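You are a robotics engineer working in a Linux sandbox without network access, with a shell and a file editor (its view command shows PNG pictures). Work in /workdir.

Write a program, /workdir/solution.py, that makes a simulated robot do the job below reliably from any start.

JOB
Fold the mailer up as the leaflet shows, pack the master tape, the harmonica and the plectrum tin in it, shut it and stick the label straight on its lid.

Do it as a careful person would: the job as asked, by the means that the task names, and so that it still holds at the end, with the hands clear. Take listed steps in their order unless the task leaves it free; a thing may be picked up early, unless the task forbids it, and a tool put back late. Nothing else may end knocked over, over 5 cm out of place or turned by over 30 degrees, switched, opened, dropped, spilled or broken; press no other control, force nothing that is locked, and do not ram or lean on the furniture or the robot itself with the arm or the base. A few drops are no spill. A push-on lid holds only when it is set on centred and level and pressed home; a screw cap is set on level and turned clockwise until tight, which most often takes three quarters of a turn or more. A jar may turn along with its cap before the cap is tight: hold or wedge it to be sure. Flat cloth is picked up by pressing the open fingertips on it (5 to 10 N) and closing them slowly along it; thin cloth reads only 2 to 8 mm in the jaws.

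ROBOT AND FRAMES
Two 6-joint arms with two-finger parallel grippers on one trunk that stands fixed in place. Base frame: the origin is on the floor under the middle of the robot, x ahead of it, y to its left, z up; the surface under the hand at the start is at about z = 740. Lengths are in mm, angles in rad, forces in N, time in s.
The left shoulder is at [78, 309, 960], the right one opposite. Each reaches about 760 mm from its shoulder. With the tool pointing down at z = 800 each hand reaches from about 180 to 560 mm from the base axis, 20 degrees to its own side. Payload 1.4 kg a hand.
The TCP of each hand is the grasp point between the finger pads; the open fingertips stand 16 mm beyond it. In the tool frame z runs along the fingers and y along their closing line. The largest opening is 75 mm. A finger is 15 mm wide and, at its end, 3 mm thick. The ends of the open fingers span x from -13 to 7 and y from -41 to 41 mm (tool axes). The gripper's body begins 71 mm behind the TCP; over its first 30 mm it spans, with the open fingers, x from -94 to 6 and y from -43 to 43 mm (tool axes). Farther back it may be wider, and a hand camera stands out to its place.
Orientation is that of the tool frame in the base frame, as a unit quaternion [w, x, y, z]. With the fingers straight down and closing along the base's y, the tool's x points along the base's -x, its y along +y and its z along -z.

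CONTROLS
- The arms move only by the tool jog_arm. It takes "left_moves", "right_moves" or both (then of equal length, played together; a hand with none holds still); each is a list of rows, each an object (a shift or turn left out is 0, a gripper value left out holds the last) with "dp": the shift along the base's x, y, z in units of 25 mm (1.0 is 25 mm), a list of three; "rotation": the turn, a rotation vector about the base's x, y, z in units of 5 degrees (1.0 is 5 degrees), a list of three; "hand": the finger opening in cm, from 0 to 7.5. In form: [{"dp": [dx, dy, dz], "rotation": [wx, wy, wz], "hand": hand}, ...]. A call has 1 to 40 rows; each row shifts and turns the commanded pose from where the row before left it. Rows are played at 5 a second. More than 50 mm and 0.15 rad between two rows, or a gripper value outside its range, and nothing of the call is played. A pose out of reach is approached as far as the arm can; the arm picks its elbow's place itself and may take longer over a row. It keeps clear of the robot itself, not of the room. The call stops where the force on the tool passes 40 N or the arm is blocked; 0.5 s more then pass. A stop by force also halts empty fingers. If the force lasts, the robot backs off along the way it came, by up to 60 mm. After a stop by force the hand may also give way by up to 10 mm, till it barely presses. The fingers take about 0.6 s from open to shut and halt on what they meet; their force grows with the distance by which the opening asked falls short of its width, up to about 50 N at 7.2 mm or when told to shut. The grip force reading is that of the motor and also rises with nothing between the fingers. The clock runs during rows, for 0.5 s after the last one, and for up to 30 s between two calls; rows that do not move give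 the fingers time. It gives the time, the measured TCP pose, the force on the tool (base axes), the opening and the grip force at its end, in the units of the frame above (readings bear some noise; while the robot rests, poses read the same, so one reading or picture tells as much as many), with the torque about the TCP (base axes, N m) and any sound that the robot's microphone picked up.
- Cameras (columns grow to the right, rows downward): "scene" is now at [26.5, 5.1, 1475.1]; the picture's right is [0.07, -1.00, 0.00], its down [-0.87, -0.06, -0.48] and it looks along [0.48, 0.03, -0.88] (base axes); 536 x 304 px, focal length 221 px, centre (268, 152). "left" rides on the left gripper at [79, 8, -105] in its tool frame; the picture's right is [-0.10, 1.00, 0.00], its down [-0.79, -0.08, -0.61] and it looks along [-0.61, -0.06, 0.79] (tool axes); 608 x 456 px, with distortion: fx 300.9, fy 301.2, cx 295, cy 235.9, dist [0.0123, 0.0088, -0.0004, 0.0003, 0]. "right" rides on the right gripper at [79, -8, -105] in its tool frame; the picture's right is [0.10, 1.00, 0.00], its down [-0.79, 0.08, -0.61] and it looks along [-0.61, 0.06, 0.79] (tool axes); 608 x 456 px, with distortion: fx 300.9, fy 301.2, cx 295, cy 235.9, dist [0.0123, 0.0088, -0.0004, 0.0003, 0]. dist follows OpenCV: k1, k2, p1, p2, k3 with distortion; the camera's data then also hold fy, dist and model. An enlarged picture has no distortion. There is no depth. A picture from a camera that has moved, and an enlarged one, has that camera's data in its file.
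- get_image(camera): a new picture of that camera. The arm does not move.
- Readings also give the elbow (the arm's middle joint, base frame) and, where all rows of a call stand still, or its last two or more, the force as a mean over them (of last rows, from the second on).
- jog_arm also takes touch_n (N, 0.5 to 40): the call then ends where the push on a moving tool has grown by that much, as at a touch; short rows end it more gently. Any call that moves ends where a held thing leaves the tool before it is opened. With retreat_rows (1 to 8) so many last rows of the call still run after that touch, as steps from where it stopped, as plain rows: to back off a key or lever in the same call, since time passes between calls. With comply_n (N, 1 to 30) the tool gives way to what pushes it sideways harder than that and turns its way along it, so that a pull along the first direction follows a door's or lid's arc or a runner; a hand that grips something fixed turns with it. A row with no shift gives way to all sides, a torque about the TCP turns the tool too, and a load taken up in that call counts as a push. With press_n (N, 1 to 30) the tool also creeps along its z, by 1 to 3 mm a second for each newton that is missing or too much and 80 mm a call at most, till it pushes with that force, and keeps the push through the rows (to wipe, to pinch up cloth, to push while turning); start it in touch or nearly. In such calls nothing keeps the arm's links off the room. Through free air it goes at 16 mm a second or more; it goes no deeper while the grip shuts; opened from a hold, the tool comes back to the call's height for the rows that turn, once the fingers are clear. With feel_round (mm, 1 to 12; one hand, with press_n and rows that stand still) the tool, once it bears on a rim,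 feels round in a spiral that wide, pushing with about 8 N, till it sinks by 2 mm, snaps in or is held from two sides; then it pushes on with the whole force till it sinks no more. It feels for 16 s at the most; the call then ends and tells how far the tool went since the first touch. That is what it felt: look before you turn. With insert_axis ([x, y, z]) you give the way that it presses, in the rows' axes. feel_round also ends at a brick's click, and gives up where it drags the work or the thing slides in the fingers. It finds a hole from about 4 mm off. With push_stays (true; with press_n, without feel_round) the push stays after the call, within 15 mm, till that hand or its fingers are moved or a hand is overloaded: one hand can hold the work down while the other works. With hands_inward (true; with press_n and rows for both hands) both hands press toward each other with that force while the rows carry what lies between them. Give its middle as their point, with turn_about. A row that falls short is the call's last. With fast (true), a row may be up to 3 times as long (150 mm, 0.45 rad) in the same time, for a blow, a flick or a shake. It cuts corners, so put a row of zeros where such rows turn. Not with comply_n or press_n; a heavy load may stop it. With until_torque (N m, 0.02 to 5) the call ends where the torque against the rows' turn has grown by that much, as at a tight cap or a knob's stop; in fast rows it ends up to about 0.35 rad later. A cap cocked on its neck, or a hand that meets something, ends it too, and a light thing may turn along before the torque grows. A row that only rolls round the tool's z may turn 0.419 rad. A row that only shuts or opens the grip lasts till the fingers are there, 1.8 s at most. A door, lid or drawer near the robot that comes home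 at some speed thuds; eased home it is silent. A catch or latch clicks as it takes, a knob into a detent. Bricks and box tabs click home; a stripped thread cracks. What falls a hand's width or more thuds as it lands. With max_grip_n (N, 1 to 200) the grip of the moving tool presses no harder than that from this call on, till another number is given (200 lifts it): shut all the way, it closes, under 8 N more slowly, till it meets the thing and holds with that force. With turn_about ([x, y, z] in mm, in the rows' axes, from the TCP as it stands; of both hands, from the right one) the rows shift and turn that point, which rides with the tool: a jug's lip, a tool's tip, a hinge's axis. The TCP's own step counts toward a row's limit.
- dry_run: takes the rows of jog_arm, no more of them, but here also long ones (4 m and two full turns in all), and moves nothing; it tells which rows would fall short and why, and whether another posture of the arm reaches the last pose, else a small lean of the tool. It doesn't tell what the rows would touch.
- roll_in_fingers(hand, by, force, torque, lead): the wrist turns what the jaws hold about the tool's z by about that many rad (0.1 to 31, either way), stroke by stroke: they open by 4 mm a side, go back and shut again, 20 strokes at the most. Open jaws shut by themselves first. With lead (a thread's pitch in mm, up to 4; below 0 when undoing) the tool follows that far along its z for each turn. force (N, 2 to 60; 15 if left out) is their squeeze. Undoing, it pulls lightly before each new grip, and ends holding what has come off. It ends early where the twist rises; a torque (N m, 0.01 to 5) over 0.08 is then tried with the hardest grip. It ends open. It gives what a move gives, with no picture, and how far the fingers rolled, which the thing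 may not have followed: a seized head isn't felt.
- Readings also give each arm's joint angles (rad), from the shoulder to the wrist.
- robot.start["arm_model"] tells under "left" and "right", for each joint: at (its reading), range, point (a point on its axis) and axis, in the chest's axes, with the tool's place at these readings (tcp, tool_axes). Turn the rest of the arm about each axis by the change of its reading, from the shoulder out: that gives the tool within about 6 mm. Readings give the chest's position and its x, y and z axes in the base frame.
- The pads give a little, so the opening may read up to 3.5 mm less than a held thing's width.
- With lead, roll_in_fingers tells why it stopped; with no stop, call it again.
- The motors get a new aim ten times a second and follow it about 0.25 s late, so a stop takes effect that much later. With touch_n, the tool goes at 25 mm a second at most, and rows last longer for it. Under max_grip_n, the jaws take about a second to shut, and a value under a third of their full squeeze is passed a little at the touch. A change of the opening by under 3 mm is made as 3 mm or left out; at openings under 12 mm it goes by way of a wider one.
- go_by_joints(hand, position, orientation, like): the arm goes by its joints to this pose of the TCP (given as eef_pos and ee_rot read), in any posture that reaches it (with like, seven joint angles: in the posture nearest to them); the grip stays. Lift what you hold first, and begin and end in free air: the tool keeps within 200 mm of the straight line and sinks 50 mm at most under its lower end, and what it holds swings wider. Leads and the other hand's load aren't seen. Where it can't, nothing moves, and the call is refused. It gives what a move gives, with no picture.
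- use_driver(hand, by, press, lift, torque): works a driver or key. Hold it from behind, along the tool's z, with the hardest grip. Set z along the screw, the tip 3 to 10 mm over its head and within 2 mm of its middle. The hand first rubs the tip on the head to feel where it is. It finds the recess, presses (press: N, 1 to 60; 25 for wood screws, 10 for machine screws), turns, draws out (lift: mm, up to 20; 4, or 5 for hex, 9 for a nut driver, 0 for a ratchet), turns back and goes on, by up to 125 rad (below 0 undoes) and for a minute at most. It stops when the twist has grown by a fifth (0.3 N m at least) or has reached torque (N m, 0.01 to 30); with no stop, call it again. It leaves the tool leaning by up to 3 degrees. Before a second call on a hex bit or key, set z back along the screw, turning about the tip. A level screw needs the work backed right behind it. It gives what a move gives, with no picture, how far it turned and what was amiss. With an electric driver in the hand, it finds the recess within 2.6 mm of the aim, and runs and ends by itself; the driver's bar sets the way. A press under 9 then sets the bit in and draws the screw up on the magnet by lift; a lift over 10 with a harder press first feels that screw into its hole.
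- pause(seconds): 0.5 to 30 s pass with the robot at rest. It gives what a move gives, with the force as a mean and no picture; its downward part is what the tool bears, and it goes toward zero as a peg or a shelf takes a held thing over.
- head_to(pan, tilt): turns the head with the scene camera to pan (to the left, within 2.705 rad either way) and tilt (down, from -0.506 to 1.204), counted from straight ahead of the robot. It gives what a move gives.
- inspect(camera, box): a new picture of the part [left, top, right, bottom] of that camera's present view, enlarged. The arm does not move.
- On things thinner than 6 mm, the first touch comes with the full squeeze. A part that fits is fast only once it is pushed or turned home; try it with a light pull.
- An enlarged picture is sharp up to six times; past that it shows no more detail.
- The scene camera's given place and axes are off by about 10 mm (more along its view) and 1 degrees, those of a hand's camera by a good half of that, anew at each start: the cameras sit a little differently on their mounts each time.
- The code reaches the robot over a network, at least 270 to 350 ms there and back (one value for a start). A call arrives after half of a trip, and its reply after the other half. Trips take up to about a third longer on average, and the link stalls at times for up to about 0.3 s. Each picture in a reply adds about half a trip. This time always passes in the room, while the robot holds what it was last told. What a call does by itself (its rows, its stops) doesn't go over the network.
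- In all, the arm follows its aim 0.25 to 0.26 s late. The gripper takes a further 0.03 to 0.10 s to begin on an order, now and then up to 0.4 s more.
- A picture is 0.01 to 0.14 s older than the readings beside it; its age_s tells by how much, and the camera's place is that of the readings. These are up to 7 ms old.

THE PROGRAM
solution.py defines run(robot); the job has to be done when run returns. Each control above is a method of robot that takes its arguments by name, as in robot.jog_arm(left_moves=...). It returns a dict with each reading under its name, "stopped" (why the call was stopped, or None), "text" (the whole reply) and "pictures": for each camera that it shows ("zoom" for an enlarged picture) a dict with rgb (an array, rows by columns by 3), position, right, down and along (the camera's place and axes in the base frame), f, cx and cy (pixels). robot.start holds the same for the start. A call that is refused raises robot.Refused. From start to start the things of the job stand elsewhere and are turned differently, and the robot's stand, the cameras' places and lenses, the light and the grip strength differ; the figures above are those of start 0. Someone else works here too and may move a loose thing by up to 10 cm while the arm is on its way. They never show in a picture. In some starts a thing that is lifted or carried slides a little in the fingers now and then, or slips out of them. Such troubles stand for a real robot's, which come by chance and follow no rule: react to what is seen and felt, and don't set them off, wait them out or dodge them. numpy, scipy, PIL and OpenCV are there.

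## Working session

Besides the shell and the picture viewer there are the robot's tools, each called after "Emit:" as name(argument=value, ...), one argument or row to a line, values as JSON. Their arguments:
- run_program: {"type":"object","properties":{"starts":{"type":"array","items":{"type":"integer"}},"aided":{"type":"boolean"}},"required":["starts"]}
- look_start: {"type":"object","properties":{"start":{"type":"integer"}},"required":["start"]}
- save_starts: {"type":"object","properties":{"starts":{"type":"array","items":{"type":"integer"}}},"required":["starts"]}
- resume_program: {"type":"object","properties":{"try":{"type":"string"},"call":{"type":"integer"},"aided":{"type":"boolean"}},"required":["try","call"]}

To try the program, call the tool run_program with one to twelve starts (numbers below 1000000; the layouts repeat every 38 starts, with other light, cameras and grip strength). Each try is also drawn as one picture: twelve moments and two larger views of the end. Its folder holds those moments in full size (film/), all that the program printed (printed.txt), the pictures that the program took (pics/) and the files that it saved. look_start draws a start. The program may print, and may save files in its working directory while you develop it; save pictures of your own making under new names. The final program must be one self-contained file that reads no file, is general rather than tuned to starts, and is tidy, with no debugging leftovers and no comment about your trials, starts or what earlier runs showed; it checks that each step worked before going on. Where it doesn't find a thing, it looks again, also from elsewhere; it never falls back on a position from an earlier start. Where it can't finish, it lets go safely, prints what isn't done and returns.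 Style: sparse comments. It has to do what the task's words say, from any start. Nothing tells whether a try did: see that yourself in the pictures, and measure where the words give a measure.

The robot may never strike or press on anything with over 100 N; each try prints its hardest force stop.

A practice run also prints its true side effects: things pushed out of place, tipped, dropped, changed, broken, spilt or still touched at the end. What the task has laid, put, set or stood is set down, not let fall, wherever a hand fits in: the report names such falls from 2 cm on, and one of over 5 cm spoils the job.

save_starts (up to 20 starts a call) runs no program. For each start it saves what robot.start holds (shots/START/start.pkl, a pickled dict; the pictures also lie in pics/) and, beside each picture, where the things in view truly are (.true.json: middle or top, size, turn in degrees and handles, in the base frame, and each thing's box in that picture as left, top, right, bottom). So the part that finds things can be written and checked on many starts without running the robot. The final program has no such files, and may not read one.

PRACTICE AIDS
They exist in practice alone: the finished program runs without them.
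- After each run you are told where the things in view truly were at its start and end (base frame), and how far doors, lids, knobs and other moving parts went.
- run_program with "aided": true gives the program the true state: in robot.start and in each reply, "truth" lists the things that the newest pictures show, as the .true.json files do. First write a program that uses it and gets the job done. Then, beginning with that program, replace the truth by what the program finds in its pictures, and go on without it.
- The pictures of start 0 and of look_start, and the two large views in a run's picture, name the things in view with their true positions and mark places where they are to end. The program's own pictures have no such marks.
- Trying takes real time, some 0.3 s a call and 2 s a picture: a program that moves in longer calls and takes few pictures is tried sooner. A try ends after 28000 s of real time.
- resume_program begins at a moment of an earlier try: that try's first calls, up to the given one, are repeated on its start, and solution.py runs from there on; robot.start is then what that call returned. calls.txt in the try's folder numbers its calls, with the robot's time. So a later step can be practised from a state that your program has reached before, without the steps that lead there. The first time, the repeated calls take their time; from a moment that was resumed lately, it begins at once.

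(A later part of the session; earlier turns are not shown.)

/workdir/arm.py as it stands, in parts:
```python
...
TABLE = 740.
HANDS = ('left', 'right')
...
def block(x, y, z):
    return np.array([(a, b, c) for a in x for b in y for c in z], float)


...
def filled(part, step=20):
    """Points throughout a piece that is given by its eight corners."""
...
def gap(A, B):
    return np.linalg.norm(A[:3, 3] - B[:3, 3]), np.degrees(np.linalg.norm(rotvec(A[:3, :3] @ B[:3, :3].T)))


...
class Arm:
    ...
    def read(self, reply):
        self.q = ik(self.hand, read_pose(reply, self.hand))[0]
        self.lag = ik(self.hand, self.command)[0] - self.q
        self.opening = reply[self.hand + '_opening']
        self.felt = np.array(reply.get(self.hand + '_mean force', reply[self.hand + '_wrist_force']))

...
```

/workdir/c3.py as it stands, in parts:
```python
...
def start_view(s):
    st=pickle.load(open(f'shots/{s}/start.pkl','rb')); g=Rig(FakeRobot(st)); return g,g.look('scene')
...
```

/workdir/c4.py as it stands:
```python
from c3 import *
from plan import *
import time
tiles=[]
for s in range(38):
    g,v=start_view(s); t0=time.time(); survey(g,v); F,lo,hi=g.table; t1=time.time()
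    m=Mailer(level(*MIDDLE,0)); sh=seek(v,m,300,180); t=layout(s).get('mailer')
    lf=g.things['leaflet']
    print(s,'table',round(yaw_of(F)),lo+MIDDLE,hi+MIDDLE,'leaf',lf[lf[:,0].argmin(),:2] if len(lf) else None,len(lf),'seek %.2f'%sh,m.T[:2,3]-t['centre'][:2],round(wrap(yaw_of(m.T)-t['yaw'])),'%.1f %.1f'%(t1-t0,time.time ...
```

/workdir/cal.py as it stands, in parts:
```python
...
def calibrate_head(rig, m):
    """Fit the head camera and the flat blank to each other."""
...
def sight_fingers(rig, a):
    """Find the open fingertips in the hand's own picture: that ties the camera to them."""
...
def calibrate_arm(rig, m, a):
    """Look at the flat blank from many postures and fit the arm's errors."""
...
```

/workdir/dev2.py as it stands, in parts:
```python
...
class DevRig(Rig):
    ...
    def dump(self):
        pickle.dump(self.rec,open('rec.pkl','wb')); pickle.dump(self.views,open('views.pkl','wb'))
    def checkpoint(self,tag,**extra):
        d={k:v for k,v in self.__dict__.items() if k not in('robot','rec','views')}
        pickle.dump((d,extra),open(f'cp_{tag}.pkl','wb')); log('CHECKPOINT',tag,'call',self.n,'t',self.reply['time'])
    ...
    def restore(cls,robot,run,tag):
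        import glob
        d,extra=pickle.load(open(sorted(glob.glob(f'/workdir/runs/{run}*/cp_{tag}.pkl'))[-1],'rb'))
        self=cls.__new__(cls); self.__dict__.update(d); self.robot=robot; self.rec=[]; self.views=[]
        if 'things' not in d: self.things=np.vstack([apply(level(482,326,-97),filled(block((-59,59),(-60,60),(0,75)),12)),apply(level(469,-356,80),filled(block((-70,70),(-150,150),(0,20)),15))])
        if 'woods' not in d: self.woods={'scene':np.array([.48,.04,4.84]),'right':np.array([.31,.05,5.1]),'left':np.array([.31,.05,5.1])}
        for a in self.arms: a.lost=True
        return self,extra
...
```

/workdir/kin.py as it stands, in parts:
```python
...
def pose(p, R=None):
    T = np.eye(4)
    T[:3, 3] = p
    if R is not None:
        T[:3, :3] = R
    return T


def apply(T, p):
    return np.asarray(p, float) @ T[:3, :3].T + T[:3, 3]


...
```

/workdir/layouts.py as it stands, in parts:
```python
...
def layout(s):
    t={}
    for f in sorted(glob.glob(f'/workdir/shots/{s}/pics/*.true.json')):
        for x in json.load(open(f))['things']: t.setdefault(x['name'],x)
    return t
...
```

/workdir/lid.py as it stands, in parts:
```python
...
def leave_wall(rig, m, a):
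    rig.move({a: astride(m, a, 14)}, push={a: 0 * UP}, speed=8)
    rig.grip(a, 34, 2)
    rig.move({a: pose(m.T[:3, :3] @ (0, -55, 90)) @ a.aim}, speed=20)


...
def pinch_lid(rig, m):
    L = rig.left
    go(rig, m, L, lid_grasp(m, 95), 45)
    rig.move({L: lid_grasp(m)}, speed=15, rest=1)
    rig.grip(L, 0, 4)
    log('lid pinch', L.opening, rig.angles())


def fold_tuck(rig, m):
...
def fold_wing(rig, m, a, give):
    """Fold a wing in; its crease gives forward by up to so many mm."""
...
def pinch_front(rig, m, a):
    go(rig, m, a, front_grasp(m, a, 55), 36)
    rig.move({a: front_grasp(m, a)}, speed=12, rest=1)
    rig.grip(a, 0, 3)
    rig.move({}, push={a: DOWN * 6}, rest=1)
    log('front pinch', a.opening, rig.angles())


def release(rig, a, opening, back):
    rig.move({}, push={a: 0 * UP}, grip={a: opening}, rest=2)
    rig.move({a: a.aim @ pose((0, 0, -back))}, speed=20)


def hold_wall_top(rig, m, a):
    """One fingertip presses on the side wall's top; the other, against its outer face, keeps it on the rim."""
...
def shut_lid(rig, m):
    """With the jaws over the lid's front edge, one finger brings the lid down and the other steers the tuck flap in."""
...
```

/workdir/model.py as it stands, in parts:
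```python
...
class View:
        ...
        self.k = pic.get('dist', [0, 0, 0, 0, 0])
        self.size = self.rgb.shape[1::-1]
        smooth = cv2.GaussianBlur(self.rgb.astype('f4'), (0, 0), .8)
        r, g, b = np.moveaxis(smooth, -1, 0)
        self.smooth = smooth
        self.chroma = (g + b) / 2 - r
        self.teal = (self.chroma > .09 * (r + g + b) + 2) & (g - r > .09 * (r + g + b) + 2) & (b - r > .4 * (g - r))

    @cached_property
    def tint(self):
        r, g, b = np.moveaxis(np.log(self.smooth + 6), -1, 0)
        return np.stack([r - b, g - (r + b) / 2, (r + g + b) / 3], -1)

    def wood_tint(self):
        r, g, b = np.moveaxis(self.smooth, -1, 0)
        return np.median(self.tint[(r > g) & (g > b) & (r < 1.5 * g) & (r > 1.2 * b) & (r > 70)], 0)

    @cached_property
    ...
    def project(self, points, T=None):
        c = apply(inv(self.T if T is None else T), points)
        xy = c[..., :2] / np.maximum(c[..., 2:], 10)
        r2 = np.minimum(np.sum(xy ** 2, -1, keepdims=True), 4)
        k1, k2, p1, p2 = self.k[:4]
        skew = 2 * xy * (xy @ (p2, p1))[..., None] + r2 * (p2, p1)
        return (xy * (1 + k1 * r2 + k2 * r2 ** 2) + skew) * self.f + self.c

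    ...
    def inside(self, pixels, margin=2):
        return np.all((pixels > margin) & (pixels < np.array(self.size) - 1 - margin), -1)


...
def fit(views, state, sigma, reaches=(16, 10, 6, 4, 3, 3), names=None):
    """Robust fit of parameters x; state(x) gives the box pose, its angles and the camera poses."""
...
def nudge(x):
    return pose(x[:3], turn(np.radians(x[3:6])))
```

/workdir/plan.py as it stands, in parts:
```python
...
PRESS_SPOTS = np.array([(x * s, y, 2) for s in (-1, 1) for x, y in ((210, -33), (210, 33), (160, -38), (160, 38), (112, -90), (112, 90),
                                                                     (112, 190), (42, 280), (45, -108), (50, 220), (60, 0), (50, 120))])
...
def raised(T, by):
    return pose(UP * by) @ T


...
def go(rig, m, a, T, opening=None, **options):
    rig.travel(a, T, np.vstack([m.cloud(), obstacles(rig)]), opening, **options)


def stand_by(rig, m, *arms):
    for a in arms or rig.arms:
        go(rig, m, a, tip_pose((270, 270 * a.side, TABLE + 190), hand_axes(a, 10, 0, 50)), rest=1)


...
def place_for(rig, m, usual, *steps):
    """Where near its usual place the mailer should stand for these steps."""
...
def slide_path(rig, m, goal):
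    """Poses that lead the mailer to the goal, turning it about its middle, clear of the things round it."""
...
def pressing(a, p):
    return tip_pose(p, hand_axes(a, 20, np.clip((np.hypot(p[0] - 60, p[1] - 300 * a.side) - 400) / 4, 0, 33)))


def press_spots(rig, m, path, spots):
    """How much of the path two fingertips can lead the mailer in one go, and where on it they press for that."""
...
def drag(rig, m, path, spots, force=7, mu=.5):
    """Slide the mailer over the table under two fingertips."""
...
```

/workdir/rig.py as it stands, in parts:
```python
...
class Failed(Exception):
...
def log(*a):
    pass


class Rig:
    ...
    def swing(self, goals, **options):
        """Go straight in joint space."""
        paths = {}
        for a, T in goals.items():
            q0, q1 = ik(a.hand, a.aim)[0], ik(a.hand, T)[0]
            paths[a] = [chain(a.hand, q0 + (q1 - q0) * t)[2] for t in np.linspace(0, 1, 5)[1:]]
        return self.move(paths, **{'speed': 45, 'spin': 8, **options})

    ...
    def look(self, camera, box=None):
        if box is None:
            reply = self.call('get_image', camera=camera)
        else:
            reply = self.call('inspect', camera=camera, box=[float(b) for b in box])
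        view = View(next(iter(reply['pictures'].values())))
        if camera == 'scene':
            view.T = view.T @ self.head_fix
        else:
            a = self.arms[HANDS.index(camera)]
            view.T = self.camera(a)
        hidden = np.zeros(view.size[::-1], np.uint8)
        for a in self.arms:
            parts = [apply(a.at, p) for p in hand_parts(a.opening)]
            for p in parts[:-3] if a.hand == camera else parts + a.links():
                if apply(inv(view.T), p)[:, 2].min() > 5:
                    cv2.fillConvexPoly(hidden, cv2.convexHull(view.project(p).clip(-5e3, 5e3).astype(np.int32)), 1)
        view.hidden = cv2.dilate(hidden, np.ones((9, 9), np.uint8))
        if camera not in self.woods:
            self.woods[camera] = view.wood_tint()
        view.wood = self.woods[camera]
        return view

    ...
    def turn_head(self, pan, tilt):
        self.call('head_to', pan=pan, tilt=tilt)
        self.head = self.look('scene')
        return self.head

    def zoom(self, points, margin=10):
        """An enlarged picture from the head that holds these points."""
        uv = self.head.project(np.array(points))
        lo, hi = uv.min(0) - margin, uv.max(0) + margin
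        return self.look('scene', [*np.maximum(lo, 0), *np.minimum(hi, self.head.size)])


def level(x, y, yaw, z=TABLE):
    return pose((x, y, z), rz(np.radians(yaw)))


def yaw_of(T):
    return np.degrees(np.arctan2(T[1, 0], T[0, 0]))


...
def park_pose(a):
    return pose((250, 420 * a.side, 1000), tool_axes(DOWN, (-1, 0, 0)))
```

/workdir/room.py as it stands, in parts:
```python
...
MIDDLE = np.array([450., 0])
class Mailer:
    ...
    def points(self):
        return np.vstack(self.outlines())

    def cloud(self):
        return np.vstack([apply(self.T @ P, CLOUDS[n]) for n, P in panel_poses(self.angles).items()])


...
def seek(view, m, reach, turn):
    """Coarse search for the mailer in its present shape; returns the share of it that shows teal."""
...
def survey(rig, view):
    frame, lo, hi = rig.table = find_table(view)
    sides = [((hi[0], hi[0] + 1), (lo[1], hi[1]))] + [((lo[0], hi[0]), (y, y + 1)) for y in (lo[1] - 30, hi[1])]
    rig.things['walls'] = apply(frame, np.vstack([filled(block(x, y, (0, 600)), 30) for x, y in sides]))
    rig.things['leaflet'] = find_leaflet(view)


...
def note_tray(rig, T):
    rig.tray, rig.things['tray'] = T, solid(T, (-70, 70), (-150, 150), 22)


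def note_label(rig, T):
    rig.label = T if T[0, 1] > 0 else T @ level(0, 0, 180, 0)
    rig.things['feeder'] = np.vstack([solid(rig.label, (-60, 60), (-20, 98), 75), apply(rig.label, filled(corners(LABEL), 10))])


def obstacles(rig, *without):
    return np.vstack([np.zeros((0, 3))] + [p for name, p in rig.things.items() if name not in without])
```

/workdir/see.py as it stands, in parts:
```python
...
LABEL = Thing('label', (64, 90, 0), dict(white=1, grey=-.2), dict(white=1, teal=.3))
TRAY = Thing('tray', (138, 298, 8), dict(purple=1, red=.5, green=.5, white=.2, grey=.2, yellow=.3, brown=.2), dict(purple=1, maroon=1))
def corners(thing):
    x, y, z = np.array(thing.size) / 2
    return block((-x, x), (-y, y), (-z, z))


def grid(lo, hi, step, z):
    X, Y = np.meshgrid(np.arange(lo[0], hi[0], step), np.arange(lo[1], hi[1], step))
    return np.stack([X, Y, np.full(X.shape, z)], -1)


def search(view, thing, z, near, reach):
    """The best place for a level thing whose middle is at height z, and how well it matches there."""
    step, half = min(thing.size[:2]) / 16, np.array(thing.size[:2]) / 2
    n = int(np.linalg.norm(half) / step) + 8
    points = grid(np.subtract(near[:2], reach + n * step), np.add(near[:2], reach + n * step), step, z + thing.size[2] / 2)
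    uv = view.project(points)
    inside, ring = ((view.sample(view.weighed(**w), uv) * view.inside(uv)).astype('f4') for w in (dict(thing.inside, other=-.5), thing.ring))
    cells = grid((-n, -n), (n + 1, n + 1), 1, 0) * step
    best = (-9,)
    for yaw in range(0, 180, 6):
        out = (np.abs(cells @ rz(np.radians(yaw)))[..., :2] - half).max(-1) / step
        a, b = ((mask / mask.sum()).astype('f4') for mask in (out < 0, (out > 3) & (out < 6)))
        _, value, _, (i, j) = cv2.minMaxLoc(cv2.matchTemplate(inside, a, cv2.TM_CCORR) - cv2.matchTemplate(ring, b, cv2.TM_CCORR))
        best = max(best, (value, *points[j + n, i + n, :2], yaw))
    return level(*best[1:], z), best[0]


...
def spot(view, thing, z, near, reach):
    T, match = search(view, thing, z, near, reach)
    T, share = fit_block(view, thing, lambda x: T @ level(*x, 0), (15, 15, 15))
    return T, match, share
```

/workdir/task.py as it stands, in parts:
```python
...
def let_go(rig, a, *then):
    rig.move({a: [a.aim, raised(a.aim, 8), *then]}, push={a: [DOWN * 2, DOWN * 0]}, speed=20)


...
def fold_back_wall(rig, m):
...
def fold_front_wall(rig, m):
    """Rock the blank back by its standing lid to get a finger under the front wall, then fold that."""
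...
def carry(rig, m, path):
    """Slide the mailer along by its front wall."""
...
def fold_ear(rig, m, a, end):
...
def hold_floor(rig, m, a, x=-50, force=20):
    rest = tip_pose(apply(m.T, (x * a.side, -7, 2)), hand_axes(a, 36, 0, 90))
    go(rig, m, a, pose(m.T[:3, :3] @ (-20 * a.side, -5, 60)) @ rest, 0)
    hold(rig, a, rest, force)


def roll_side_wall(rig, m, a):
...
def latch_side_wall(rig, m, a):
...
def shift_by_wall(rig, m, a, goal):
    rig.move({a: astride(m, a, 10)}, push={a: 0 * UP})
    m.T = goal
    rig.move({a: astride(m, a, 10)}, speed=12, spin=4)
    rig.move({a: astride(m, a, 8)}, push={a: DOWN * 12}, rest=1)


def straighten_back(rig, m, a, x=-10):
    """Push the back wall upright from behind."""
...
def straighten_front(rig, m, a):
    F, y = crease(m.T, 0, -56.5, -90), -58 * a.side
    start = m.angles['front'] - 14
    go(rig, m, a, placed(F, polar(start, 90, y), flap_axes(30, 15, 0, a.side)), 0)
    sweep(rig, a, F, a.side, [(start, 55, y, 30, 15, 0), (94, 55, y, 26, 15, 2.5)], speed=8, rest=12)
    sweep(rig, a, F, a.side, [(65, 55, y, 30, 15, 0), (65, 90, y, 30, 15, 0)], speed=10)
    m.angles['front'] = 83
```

View /workdir/view/a.png

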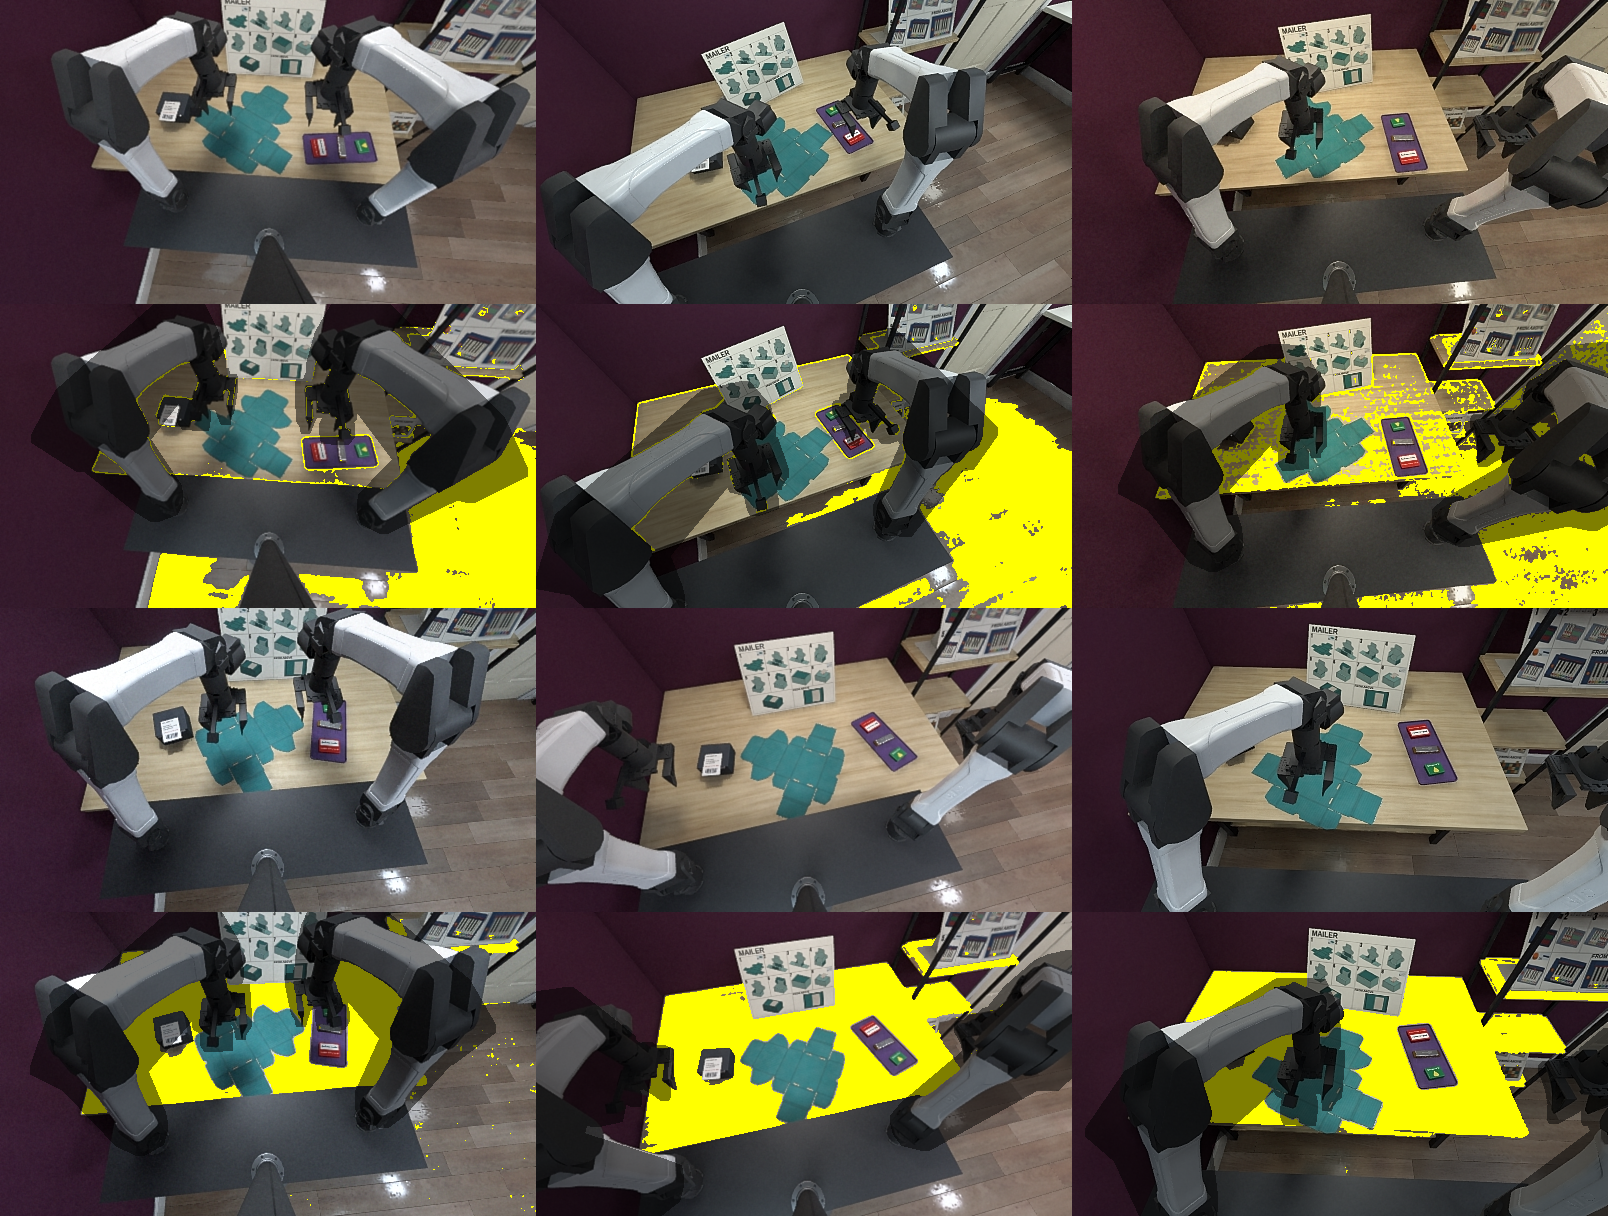

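```bash
cd /workdir && python3 - <<'E'
s=open('model.py').read()
i=s.index('    def wood_tint'); j=s.index('    @cached_property\n    def colours')
s=s[:i]+'''    def wood_tint(self, points):
        uv = self.project(points).reshape(-1, 2)
        x, y = uv[self.inside(uv)].round().astype(int).T
        r, g, b = self.smooth[y, x].T
        return np.median(self.tint[y, x][(r > g) & (g > b) & (r < 1.5 * g) & (r > 1.1 * b) & (r > 50) & (self.hidden[y, x] == 0)], 0)

'''+s[j:]
open('model.py','w').write(s)
s=open('rig.py').read()
s=s.replace("view.wood_tint()","view.wood_tint(grid((360, -450), (760, 450), 8, TABLE))")
s=s.replace('''def level(x''','''def grid(lo, hi, step, z):
    X, Y = np.meshgrid(np.arange(lo[0], hi[0], step), np.arange(lo[1], hi[1], step))
    return np.stack([X, Y, np.full(X.shape, z)], -1)


def level(x''')
open('rig.py','w').write(s)
s=open('see.py').read()
i=s.index('def grid'); j=s.index('def search')
open('see.py','w').write(s[:i]+s[j:])
E
python3 c4.py | cut -c1-70 | awk 'NR==4||NR==26||NR==37||NR==19||NR==9'
cat >> cal.py <<'E'


def refine(m, views, free, slop):
    k = 3 + len(free)

    def state(x):
        angles = {**m.angles, **{n: m.angles.get(n, 0) + d for n, d in zip(free, x[3:])}}
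        return m.T @ level(*x[:3], 0), angles, [v.T @ nudge(x[k + 6 * i:]) for i, v in enumerate(views)]
    loose = [s for i in range(len(views)) for s in ([1.5] * 3 + [.4] * 3 if i else [1] * 3 + [.1] * 3)]
    x, C, good, total = fit(views, state, [*slop, *free.values(), *loose], (30, 20, 12, 7, 4, 3))
    m.T, m.angles, _ = state(x)
    log('locate', m.T[:2, 3], yaw_of(m.T), {n: round(m.angles[n]) for n in free}, 'moved', x[:3], 'sd', np.sqrt(np.diag(C))[:k], good, total)
    return good / max(total, 40)


def locate(rig, m, free=None, slop=(8, 8, 3), hands=HANDS):
    """Fit the mailer's place, and the angles of the free panels, to new pictures; returns how far it was from where it was thought."""
    for again in range(3):
        seen = Mailer(m.T, m.angles)
        if again:
            for a in rig.arms * (again - 1):
                go(rig, m, a, park_pose(a), rest=1)
            seek(rig.look('scene'), seen, 150, 60)
        if refine(seen, [rig.zoom(seen.points()), *map(rig.look, hands)], free or {}, slop) > .5:
            moved = np.linalg.norm(seen.points() - Mailer(m.T, seen.angles).points(), axis=1).max()
            m.T, m.angles = seen.T, seen.angles
            log('   truth', rig.truth.get('mailer', {}).get('centre'), rig.truth.get('mailer', {}).get('yaw'), rig.angles())
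            return moved
    raise Failed('the mailer could not be made out')


def bring(rig, m, goal, spots=PRESS_SPOTS):
    for _ in range(12):
        shift, turn = gap(m.T, goal)
        if shift < 10 and turn < 3:
            return
        path, chosen = press_spots(rig, m, slide_path(rig, m, goal), spots)
        for a in rig.arms:
            go(rig, m, a, raised(pressing(a, apply(m.T, chosen[a])), 70), 0, rest=1)
        if locate(rig, m) < 20:
            drag(rig, m, path, chosen)
            stand_by(rig, m)
            locate(rig, m, slop=(20, 20, 8))
    raise Failed('the mailer could not be slid into place')
E
cat > job.py <<'E'
from label import *

HEAD_POSES = ((0, 1.), (.4, .9), (-.4, .9))


def find(rig, thing, z, least=.45):
    """Look over the whole table for a thing, with the head turned this way and that."""
    for i, head in enumerate(HEAD_POSES):
        view = rig.turn_head(*head) if i else rig.look('scene')
        T, match = search(view, thing, z, MIDDLE, 550 if thing.size[0] > 62 else 400)
        T, match, share = spot(rig.zoom(apply(T, 1.5 * corners(thing) + 0), 8), thing, z, T[:3, 3], 30)
        log('find', thing.name, T[:3, 3], yaw_of(T), match, share, [rig.truth.get(thing.name, {}).get(k) for k in ('centre', 'yaw')])
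        if i:
            rig.turn_head(*HEAD_POSES[0])
        if match > least:
            return T
    raise Failed('the %s was not found' % thing.name)


def find_blank(rig, m):
    for head in HEAD_POSES:
        m.T = level(*MIDDLE, 0)
        if seek(rig.turn_head(*head), m, 350, 180) > .4 and calibrate_head(rig, m):
            return rig.turn_head(*HEAD_POSES[0])
    raise Failed('the mailer was not found')


def look_round(rig, m):
    rig.swing({a: park_pose(a) for a in rig.arms}, grip={a: 75 for a in rig.arms}, rest=2)
    survey(rig, find_blank(rig, m))
    log('table', rig.table[1] + MIDDLE, rig.table[2] + MIDDLE, 'leaflet', rig.things['leaflet'][:, 0].min(initial=9e3))
    note_tray(rig, find(rig, TRAY, TABLE + 8))
    note_label(rig, find(rig, LABEL, TABLE + 75))
    for a in rig.arms:
        sight_fingers(rig, a)
        for _ in range(3):
            if calibrate_arm(rig, m, a) & (locate(rig, m, hands=()) < 6):
                break
        else:
            raise Failed('the %s hand could not see the blank well enough' % a.hand)


def back_wall(rig, m):
    bring(rig, m, place_for(rig, m, (408, 51, 179), fold_back_wall))
    fold_back_wall(rig, m)
    stand_by(rig, m)
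    locate(rig, m, dict(back=20, lid=8))


def front_wall(rig, m):
    goal = place_for(rig, m, (408, 51, 179), fold_front_wall)
    if gap(goal, m.T)[0] > 25:
        bring(rig, m, goal, PRESS_SPOTS[PRESS_SPOTS[:, 1] < 40])
    fold_front_wall(rig, m)
    stand_by(rig, m)
    locate(rig, m, dict(back=5, lid=5, front=20))


def right_work(rig, m):
    L, R = rig.arms
    hold_floor(rig, m, L)
    fold_ear(rig, m, R, -1)
    fold_ear(rig, m, R, 1)
    m.angles.update(back=m.angles['back'] - 8, front=m.angles['front'] - 8)
    straighten_back(rig, m, R)
    straighten_front(rig, m, R)
    roll_side_wall(rig, m, R)
    latch_side_wall(rig, m, R)
    let_go(rig, L, pose(m.T[:3, :3] @ (-20, -5, 60)) @ L.aim)
    stand_by(rig, m, L)


def right_wall(rig, m):
    go(rig, m, rig.left, park_pose(rig.left))
    carry(rig, m, slide_path(rig, m, place_for(rig, m, (430, -3, -91), right_work)))
    stand_by(rig, m)
    locate(rig, m, dict(back=5, lid=5, front=5), (12, 12, 6))
    right_work(rig, m)


def left_work(rig, m):
    L, R = rig.arms
    fold_ear(rig, m, L, -1)
    fold_ear(rig, m, L, 1)
    roll_side_wall(rig, m, L)
    latch_side_wall(rig, m, L)


def left_wall(rig, m):
    L, R = rig.arms
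    shift_by_wall(rig, m, R, place_for(rig, m, (433, -93, -92), left_work, lambda rig, m: leave_wall(rig, m, rig.left), fold_flaps, shut))
    locate(rig, m, hands=())
    left_work(rig, m)
    leave_wall(rig, m, L)
    leave_wall(rig, m, R)
    stand_by(rig, m)
    m.angles.update(front=88, back=88)
    locate(rig, m, dict(lid=8))


def fold_flaps(rig, m):
    L, R = rig.arms
    pinch_lid(rig, m)
    fold_tuck(rig, m)
    fold_wing(rig, m, R, 0)
    pinch_front(rig, m, R)
    release(rig, L, 45, 95)
    fold_wing(rig, m, L, 13)
    release(rig, R, 36, 55)
    stand_by(rig, m)


def shut(rig, m):
    R = rig.right
    hold_wall_top(rig, m, R)
    shut_lid(rig, m)
    let_go(rig, R, raised(R.aim, 50))
    stand_by(rig, m)


def close(rig, m):
    fold_flaps(rig, m)
    locate(rig, m, dict(lid=8, tuck=8))
    shut(rig, m)
    locate(rig, m, dict(lid=8))


STEPS = [look_round, back_wall, front_wall, right_wall, left_wall, close]
E
cat > devrun.py <<'E'
import sys, traceback
from dev2 import *
import room, plan, cal, task, lid, pack, label, job
from job import *
for mod in (room, plan, cal, task, lid, pack, label, job): mod.log=log
def main(robot, resume=None, until=None, steps=None):
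    names=[f.__name__ for f in job.STEPS]
    if resume:
        g,e=DevRig.restore(robot,*resume); m=e['m']; first=names.index(resume[1])+1
    else:
        g=DevRig(robot); m=Mailer(level(*MIDDLE,0)); first=0
    try:
        for f in steps or job.STEPS[first:names.index(until)+1 if until else None]:
            log('==',f.__name__); f(g,m); g.checkpoint(f.__name__,m=m)
    except Failed as e:
        log('FAILED',e,[f'{x.name}:{x.lineno}' for x in traceback.extract_tb(e.__traceback__)[1:]])
        g.zoom(m.points()); log(g.angles())
    except Exception: log('CRASH',traceback.format_exc())
    finally: g.dump()
E
cat > p1.py <<'E'
from c3 import *
import time,sys
import room, plan, cal, task, lid, pack, label, job
from job import *
for mod in (room, cal, task, lid, pack, label, job): mod.log=lambda *a:0
plan.log=print
def scene(s):
    g,v=start_view(s); survey(g,v); t=layout(s); g.truth={}
    if len(g.things['leaflet'])<2000: g.things['leaflet']=np.vstack([g.things['leaflet'],filled(block((800,801),(-200,200),(740,1100)))])
    a=np.array(t['master tape']['centre']); h=np.array(t['harmonica']['centre'])
    p=t.get('purple post tray'); note_tray(g,level(*p['centre'][:2],p['yaw']-90*(p['size'][0]>200),748) if p else level(*h[:2],np.degrees(np.arctan2(*(a-h)[1::-1]))+90,748))
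    note_label(g,level(*t['label']['centre'][:2],t['label']['yaw'],815))
    return g,Mailer(level(*t['mailer']['centre'][:2],t['mailer']['yaw'])),t
FULL=lambda n:{k+n:90 for k in ('outer','top','inner','fear','bear')}
if __name__=='__main__':
  for s in map(int,sys.argv[1:]):
    g,m,t=scene(s); t0=time.time(); o=[]
    plan.log=lambda *a:o.append(f'{a[2].round().astype(int)} {a[3]:.0f} r{a[5]:.0f}' if a[0]=='place' else f'({a[1]}/{a[2]} {a[5]:.0f} {a[6]:.0f} {a[7]:.0f})')
    goal=place_for(g,m,(408,51,179),fold_back_wall); worst=99; tree=cKDTree(obstacles(g))
    while gap(goal,m.T)[0]>1 or gap(goal,m.T)[1]>1:
        path,sp=press_spots(g,m,slide_path(g,m,goal),PRESS_SPOTS)
        for T in path: m.T=T; worst=min(worst,tree.query(m.cloud())[0].min())
    o.append(f'w{worst:.0f}')
    m.angles=dict(back=80); m.T=place_for(g,m,(408,51,179),fold_front_wall)
    m.angles=dict(back=72,front=84); m.T=place_for(g,m,(430,-3,-91),right_work)
    m.angles=dict(back=87,front=87,**FULL('R')); place_for(g,m,(433,-93,-92),left_work,lambda rig,m:leave_wall(rig,m,rig.left),fold_flaps,shut)
    print(s,' | '.join(o),'%.0fs'%(time.time()-t0),flush=True)
E
timeout 560 python3 p1.py 21 3
```

```text
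3 table 0 [  200. -1010.] [860. 640.] leaf [720. -20.] 2538 seek 0.69 
8 table 0 [ 270. -630.] [1050.  600.] leaf None 0 seek 0.19 [-15.  34.
18 table 0 [ 180. -650.] [720. 540.] leaf [ 710. -140.] 1647 seek 0.57
25 table 0 [ 280. -790.] [1060.  530.] leaf [ 840. -140.] 1431 seek 0.
36 table 0 [ 280. -560.] [1080.  680.] leaf [790. -10.] 1728 seek 0.33
21 [378  91] 179 r25 | (6/10 20 95 166) | (5/5 15 90 314) | w24 | [408  11] 179 r24 | [430  17] -91 r25 | [388 -93] -97 r25 13s
3 [438 191] -176 r25 | (7/8 133 171 276) | (2/2 60 194 333) | w15 | [408  51] 179 r25 | [430 137] -91 r19 | [418 -13] -92 r25 8s
```

```bash
cd /workdir && (timeout 560 python3 p1.py $(seq 0 2 37) > /tmp/a.txt 2>&1 & timeout 560 python3 p1.py $(seq 1 2 37) > /tmp/b.txt 2>&1; wait; cat /tmp/a.txt /tmp/b.txt | sort -n | sed 's/ | /|/g; s/  */ /g')
```

```text
0 [363 111] 179 r25|(7/8 21 20 337)|(2/2 21 150 377)|w20|[408 31] 179 r25|[400 37] -86 r24|[403 -73] -97 r25 10s
1 [408 111] 179 r25|(5/6 66 31 203)|(2/2 21 145 389)|w38|[408 31] 179 r25|[430 37] -91 r25|[403 -53] -92 r25 7s
2 [423 131] 179 r25|(7/8 169 23 338)|(2/2 134 134 386)|w32|[408 51] 179 r25|[445 57] -96 r25|[418 -53] -97 r25 8s
3 [438 191] -176 r25|(7/8 133 171 276)|(2/2 60 194 333)|w15|[408 51] 179 r25|[430 137] -91 r19|[418 -13] -92 r25 9s
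4 [408 171] 179 r25|(7/14 14 37 294)|(7/8 75 106 301)|(2/2 24 71 386)|w21|[408 51] 179 r25|[430 97] -86 r25|[418 -53] -97 r25 16s
5 [408 51] 179 r23|(7/17 143 18 296)|(7/11 18 163 249)|(5/5 65 19 378)|w19|[408 51] 179 r25|[430 57] -91 r25|[418 -53] -97 r25 11s
6 [408 111] 179 r25|(7/11 72 135 330)|(5/5 145 120 367)|w31|[408 51] 179 r25|[430 37] -91 r25|[418 -53] -97 r25 7s
7 [408 211] 179 r25|(7/7 19 118 367)|w38|[408 51] 179 r25|[430 137] -91 r25|[418 -33] -92 r25 11s
8 [408 71] 179 r25|(7/18 16 22 206)|(7/11 16 154 200)|(5/5 119 58 200)|w10|[393 11] 179 r24|[430 -3] -91 r25|[388 -93] -97 r25 16s
9 [408 51] 179 r25|(7/12 18 163 276)|(6/6 146 121 367)|w24|[408 51] 179 r25|[430 -3] -91 r25|[418 -53] -97 r25 7s
10 [408 11] 179 r25|(7/20 148 28 151)|(7/13 22 108 282)|(7/7 119 52 149)|w11|[408 -49] 174 r25|[430 -63] -91 r25|[ 388 -113] -92 r12 33s
11 [438 71] -176 r13|(4/4 141 20 313)|w20|[408 -9] 179 r25|[445 17] -91 r9|[388 -93] -87 r19 16s
12 [423 111] 179 r25|(7/9 63 74 270)|(3/3 86 16 386)|w53|[423 51] 179 r25|[430 37] -91 r25|[418 -53] -97 r25 7s
13 [423 51] 179 r23|(7/18 178 20 312)|(7/11 177 149 271)|(5/5 19 134 314)|w15|[408 -29] 179 r25|[430 -23] -91 r25|[ 388 -113] -102 r16 27s
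14 [363 211] -176 r25|(7/10 24 100 260)|(4/4 24 97 330)|w12|[408 51] 179 r25|[400 137] -81 r25|[418 -13] -92 r25 17s
15 [408 31] 179 r25|(7/15 17 72 198)|(7/9 20 132 283)|(3/3 19 136 356)|w9|[408 -29] 179 r25|[430 -23] -91 r25|[388 -93] -87 r21 29s
16 [408 51] 179 r20|(7/11 187 146 271)|(5/5 14 101 314)|w18|[408 -29] 179 r25|[415 -3] -91 r25|[388 -93] -87 r21 21s
17 [408 151] -171 r25|(7/9 60 138 147)|(3/3 20 168 355)|w11|[408 51] 179 r25|[400 97] -86 r25|[418 -53] -97 r25 12s
18 [423 91] -171 r9|(3/3 74 15 283)|w13|[408 11] 179 r25|[445 17] -86 r5|[388 -93] -102 r24 18s
19 [408 151] -176 r25|(7/17 132 20 305)|(7/11 22 28 181)|(5/5 24 143 380)|w17|[408 51] 179 r25|[445 117] -91 r25|[418 -53] -97 r25 12s
20 [408 51] 179 r25|(7/8 15 54 289)|(2/2 69 140 389)|w25|[408 51] 179 r25|[430 -3] -91 r25|[418 -53] -97 r25 6s
21 [378 91] 179 r25|(6/10 20 95 166)|(5/5 15 90 314)|w24|[408 11] 179 r24|[430 17] -91 r25|[388 -93] -97 r25 15s
22 [408 51] 179 r25|(7/14 95 72 309)|(7/8 50 49 293)|(2/2 25 82 389)|w66|[408 51] 179 r25|[430 -3] -91 r25|[418 -53] -97 r25 7s
23 [363 51] 179 r25|(7/11 22 139 271)|(5/5 22 76 330)|w12|[408 -29] 174 r25|[400 -3] -86 r25|[388 -93] -87 r16 24s
24 [408 71] 179 r24|(7/8 68 15 338)|(2/2 115 143 389)|w47|[408 31] 179 r25|[430 17] -91 r25|[403 -73] -97 r25 8s
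25 [393 11] 179 r25|(7/15 13 22 322)|(7/8 174 91 264)|(2/2 42 129 375)|w11|[378 -49] -176 r25|[415 -3] -91 r25|[418 -73] -92 r1 30s
26 [408 111] 179 r25|(7/12 17 53 260)|(6/6 130 71 367)|w35|[408 51] 179 r25|[430 37] -91 r24|[418 -53] -97 r25 8s
27 [408 91] 179 r23|(7/8 157 23 337)|(2/2 17 146 352)|w24|[408 11] 179 r25|[430 17] -91 r25|[388 -93] -97 r25 12s
28 [423 171] -176 r25|(7/15 24 53 170)|(7/9 21 17 223)|(3/3 21 158 393)|w2|[408 51] 179 r25|[475 137] -91 r17|[418 -13] -87 r25 18s
29 [423 31] -176 r25|(7/13 14 54 292)|(7/7 13 132 232)|w15|[393 -29] 174 r25|[430 -23] -96 r25|[388 -93] -87 r15 27s
30 [393 91] 174 r5|(5/14 13 15 265)|(7/9 102 24 216)|(3/3 173 19 285)|w4|[408 11] 179 r25|[415 37] -96 r6|[388 -93] -97 r25 16s
31 [438 191] -176 r25|(6/7 34 20 209)|(2/2 158 23 330)|w18|[408 51] 179 r25|[415 137] -86 r23|[418 -33] -92 r25 16s
32 [408 -9] 179 r25|(6/11 172 16 227)|(6/6 15 121 302)|w18|[408 -69] 174 r25|[430 -63] -91 r25|[ 388 -113] -92 r10 26s
33 [423 -9] -176 r24|(7/10 17 137 298)|(4/4 14 118 342)|w11|[408 -69] 174 r25|[430 -63] -91 r24|[ 388 -113] -87 r6 29s
34 [393 171] 179 r25|(7/19 17 18 338)|(6/12 17 140 279)|(6/7 176 26 154)|(2/2 50 106 389)|w12|[408 51] 179 r25|[415 97] -86 r25|[418 -53] -97 r25 15s
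35 [408 11] 179 r25|(7/18 24 80 261)|(7/12 22 140 273)|(5/6 17 124 309)|(2/2 39 126 354)|w16|[408 -69] 179 r25|[430 -63] -91 r25|[ 388 -113] -87 r7 32s
36 [408 111] 179 r25|(7/15 94 54 367)|(7/9 91 138 305)|(3/3 135 71 386)|w44|[408 51] 179 r25|[430 37] -91 r25|[418 -53] -97 r25 8s
37 [408 51] 179 r25|(7/12 183 134 269)|(6/6 19 51 243)|w20|[408 -29] 179 r25|[430 -23] -91 r25|[388 -93] -92 r23 19s
```

```bash
cd /workdir
cat > solution.py <<'E'
import sys
sys.path.insert(0,'/workdir')
import devrun
def run(robot):
    devrun.main(robot)
E
```

```text
(no output)
```

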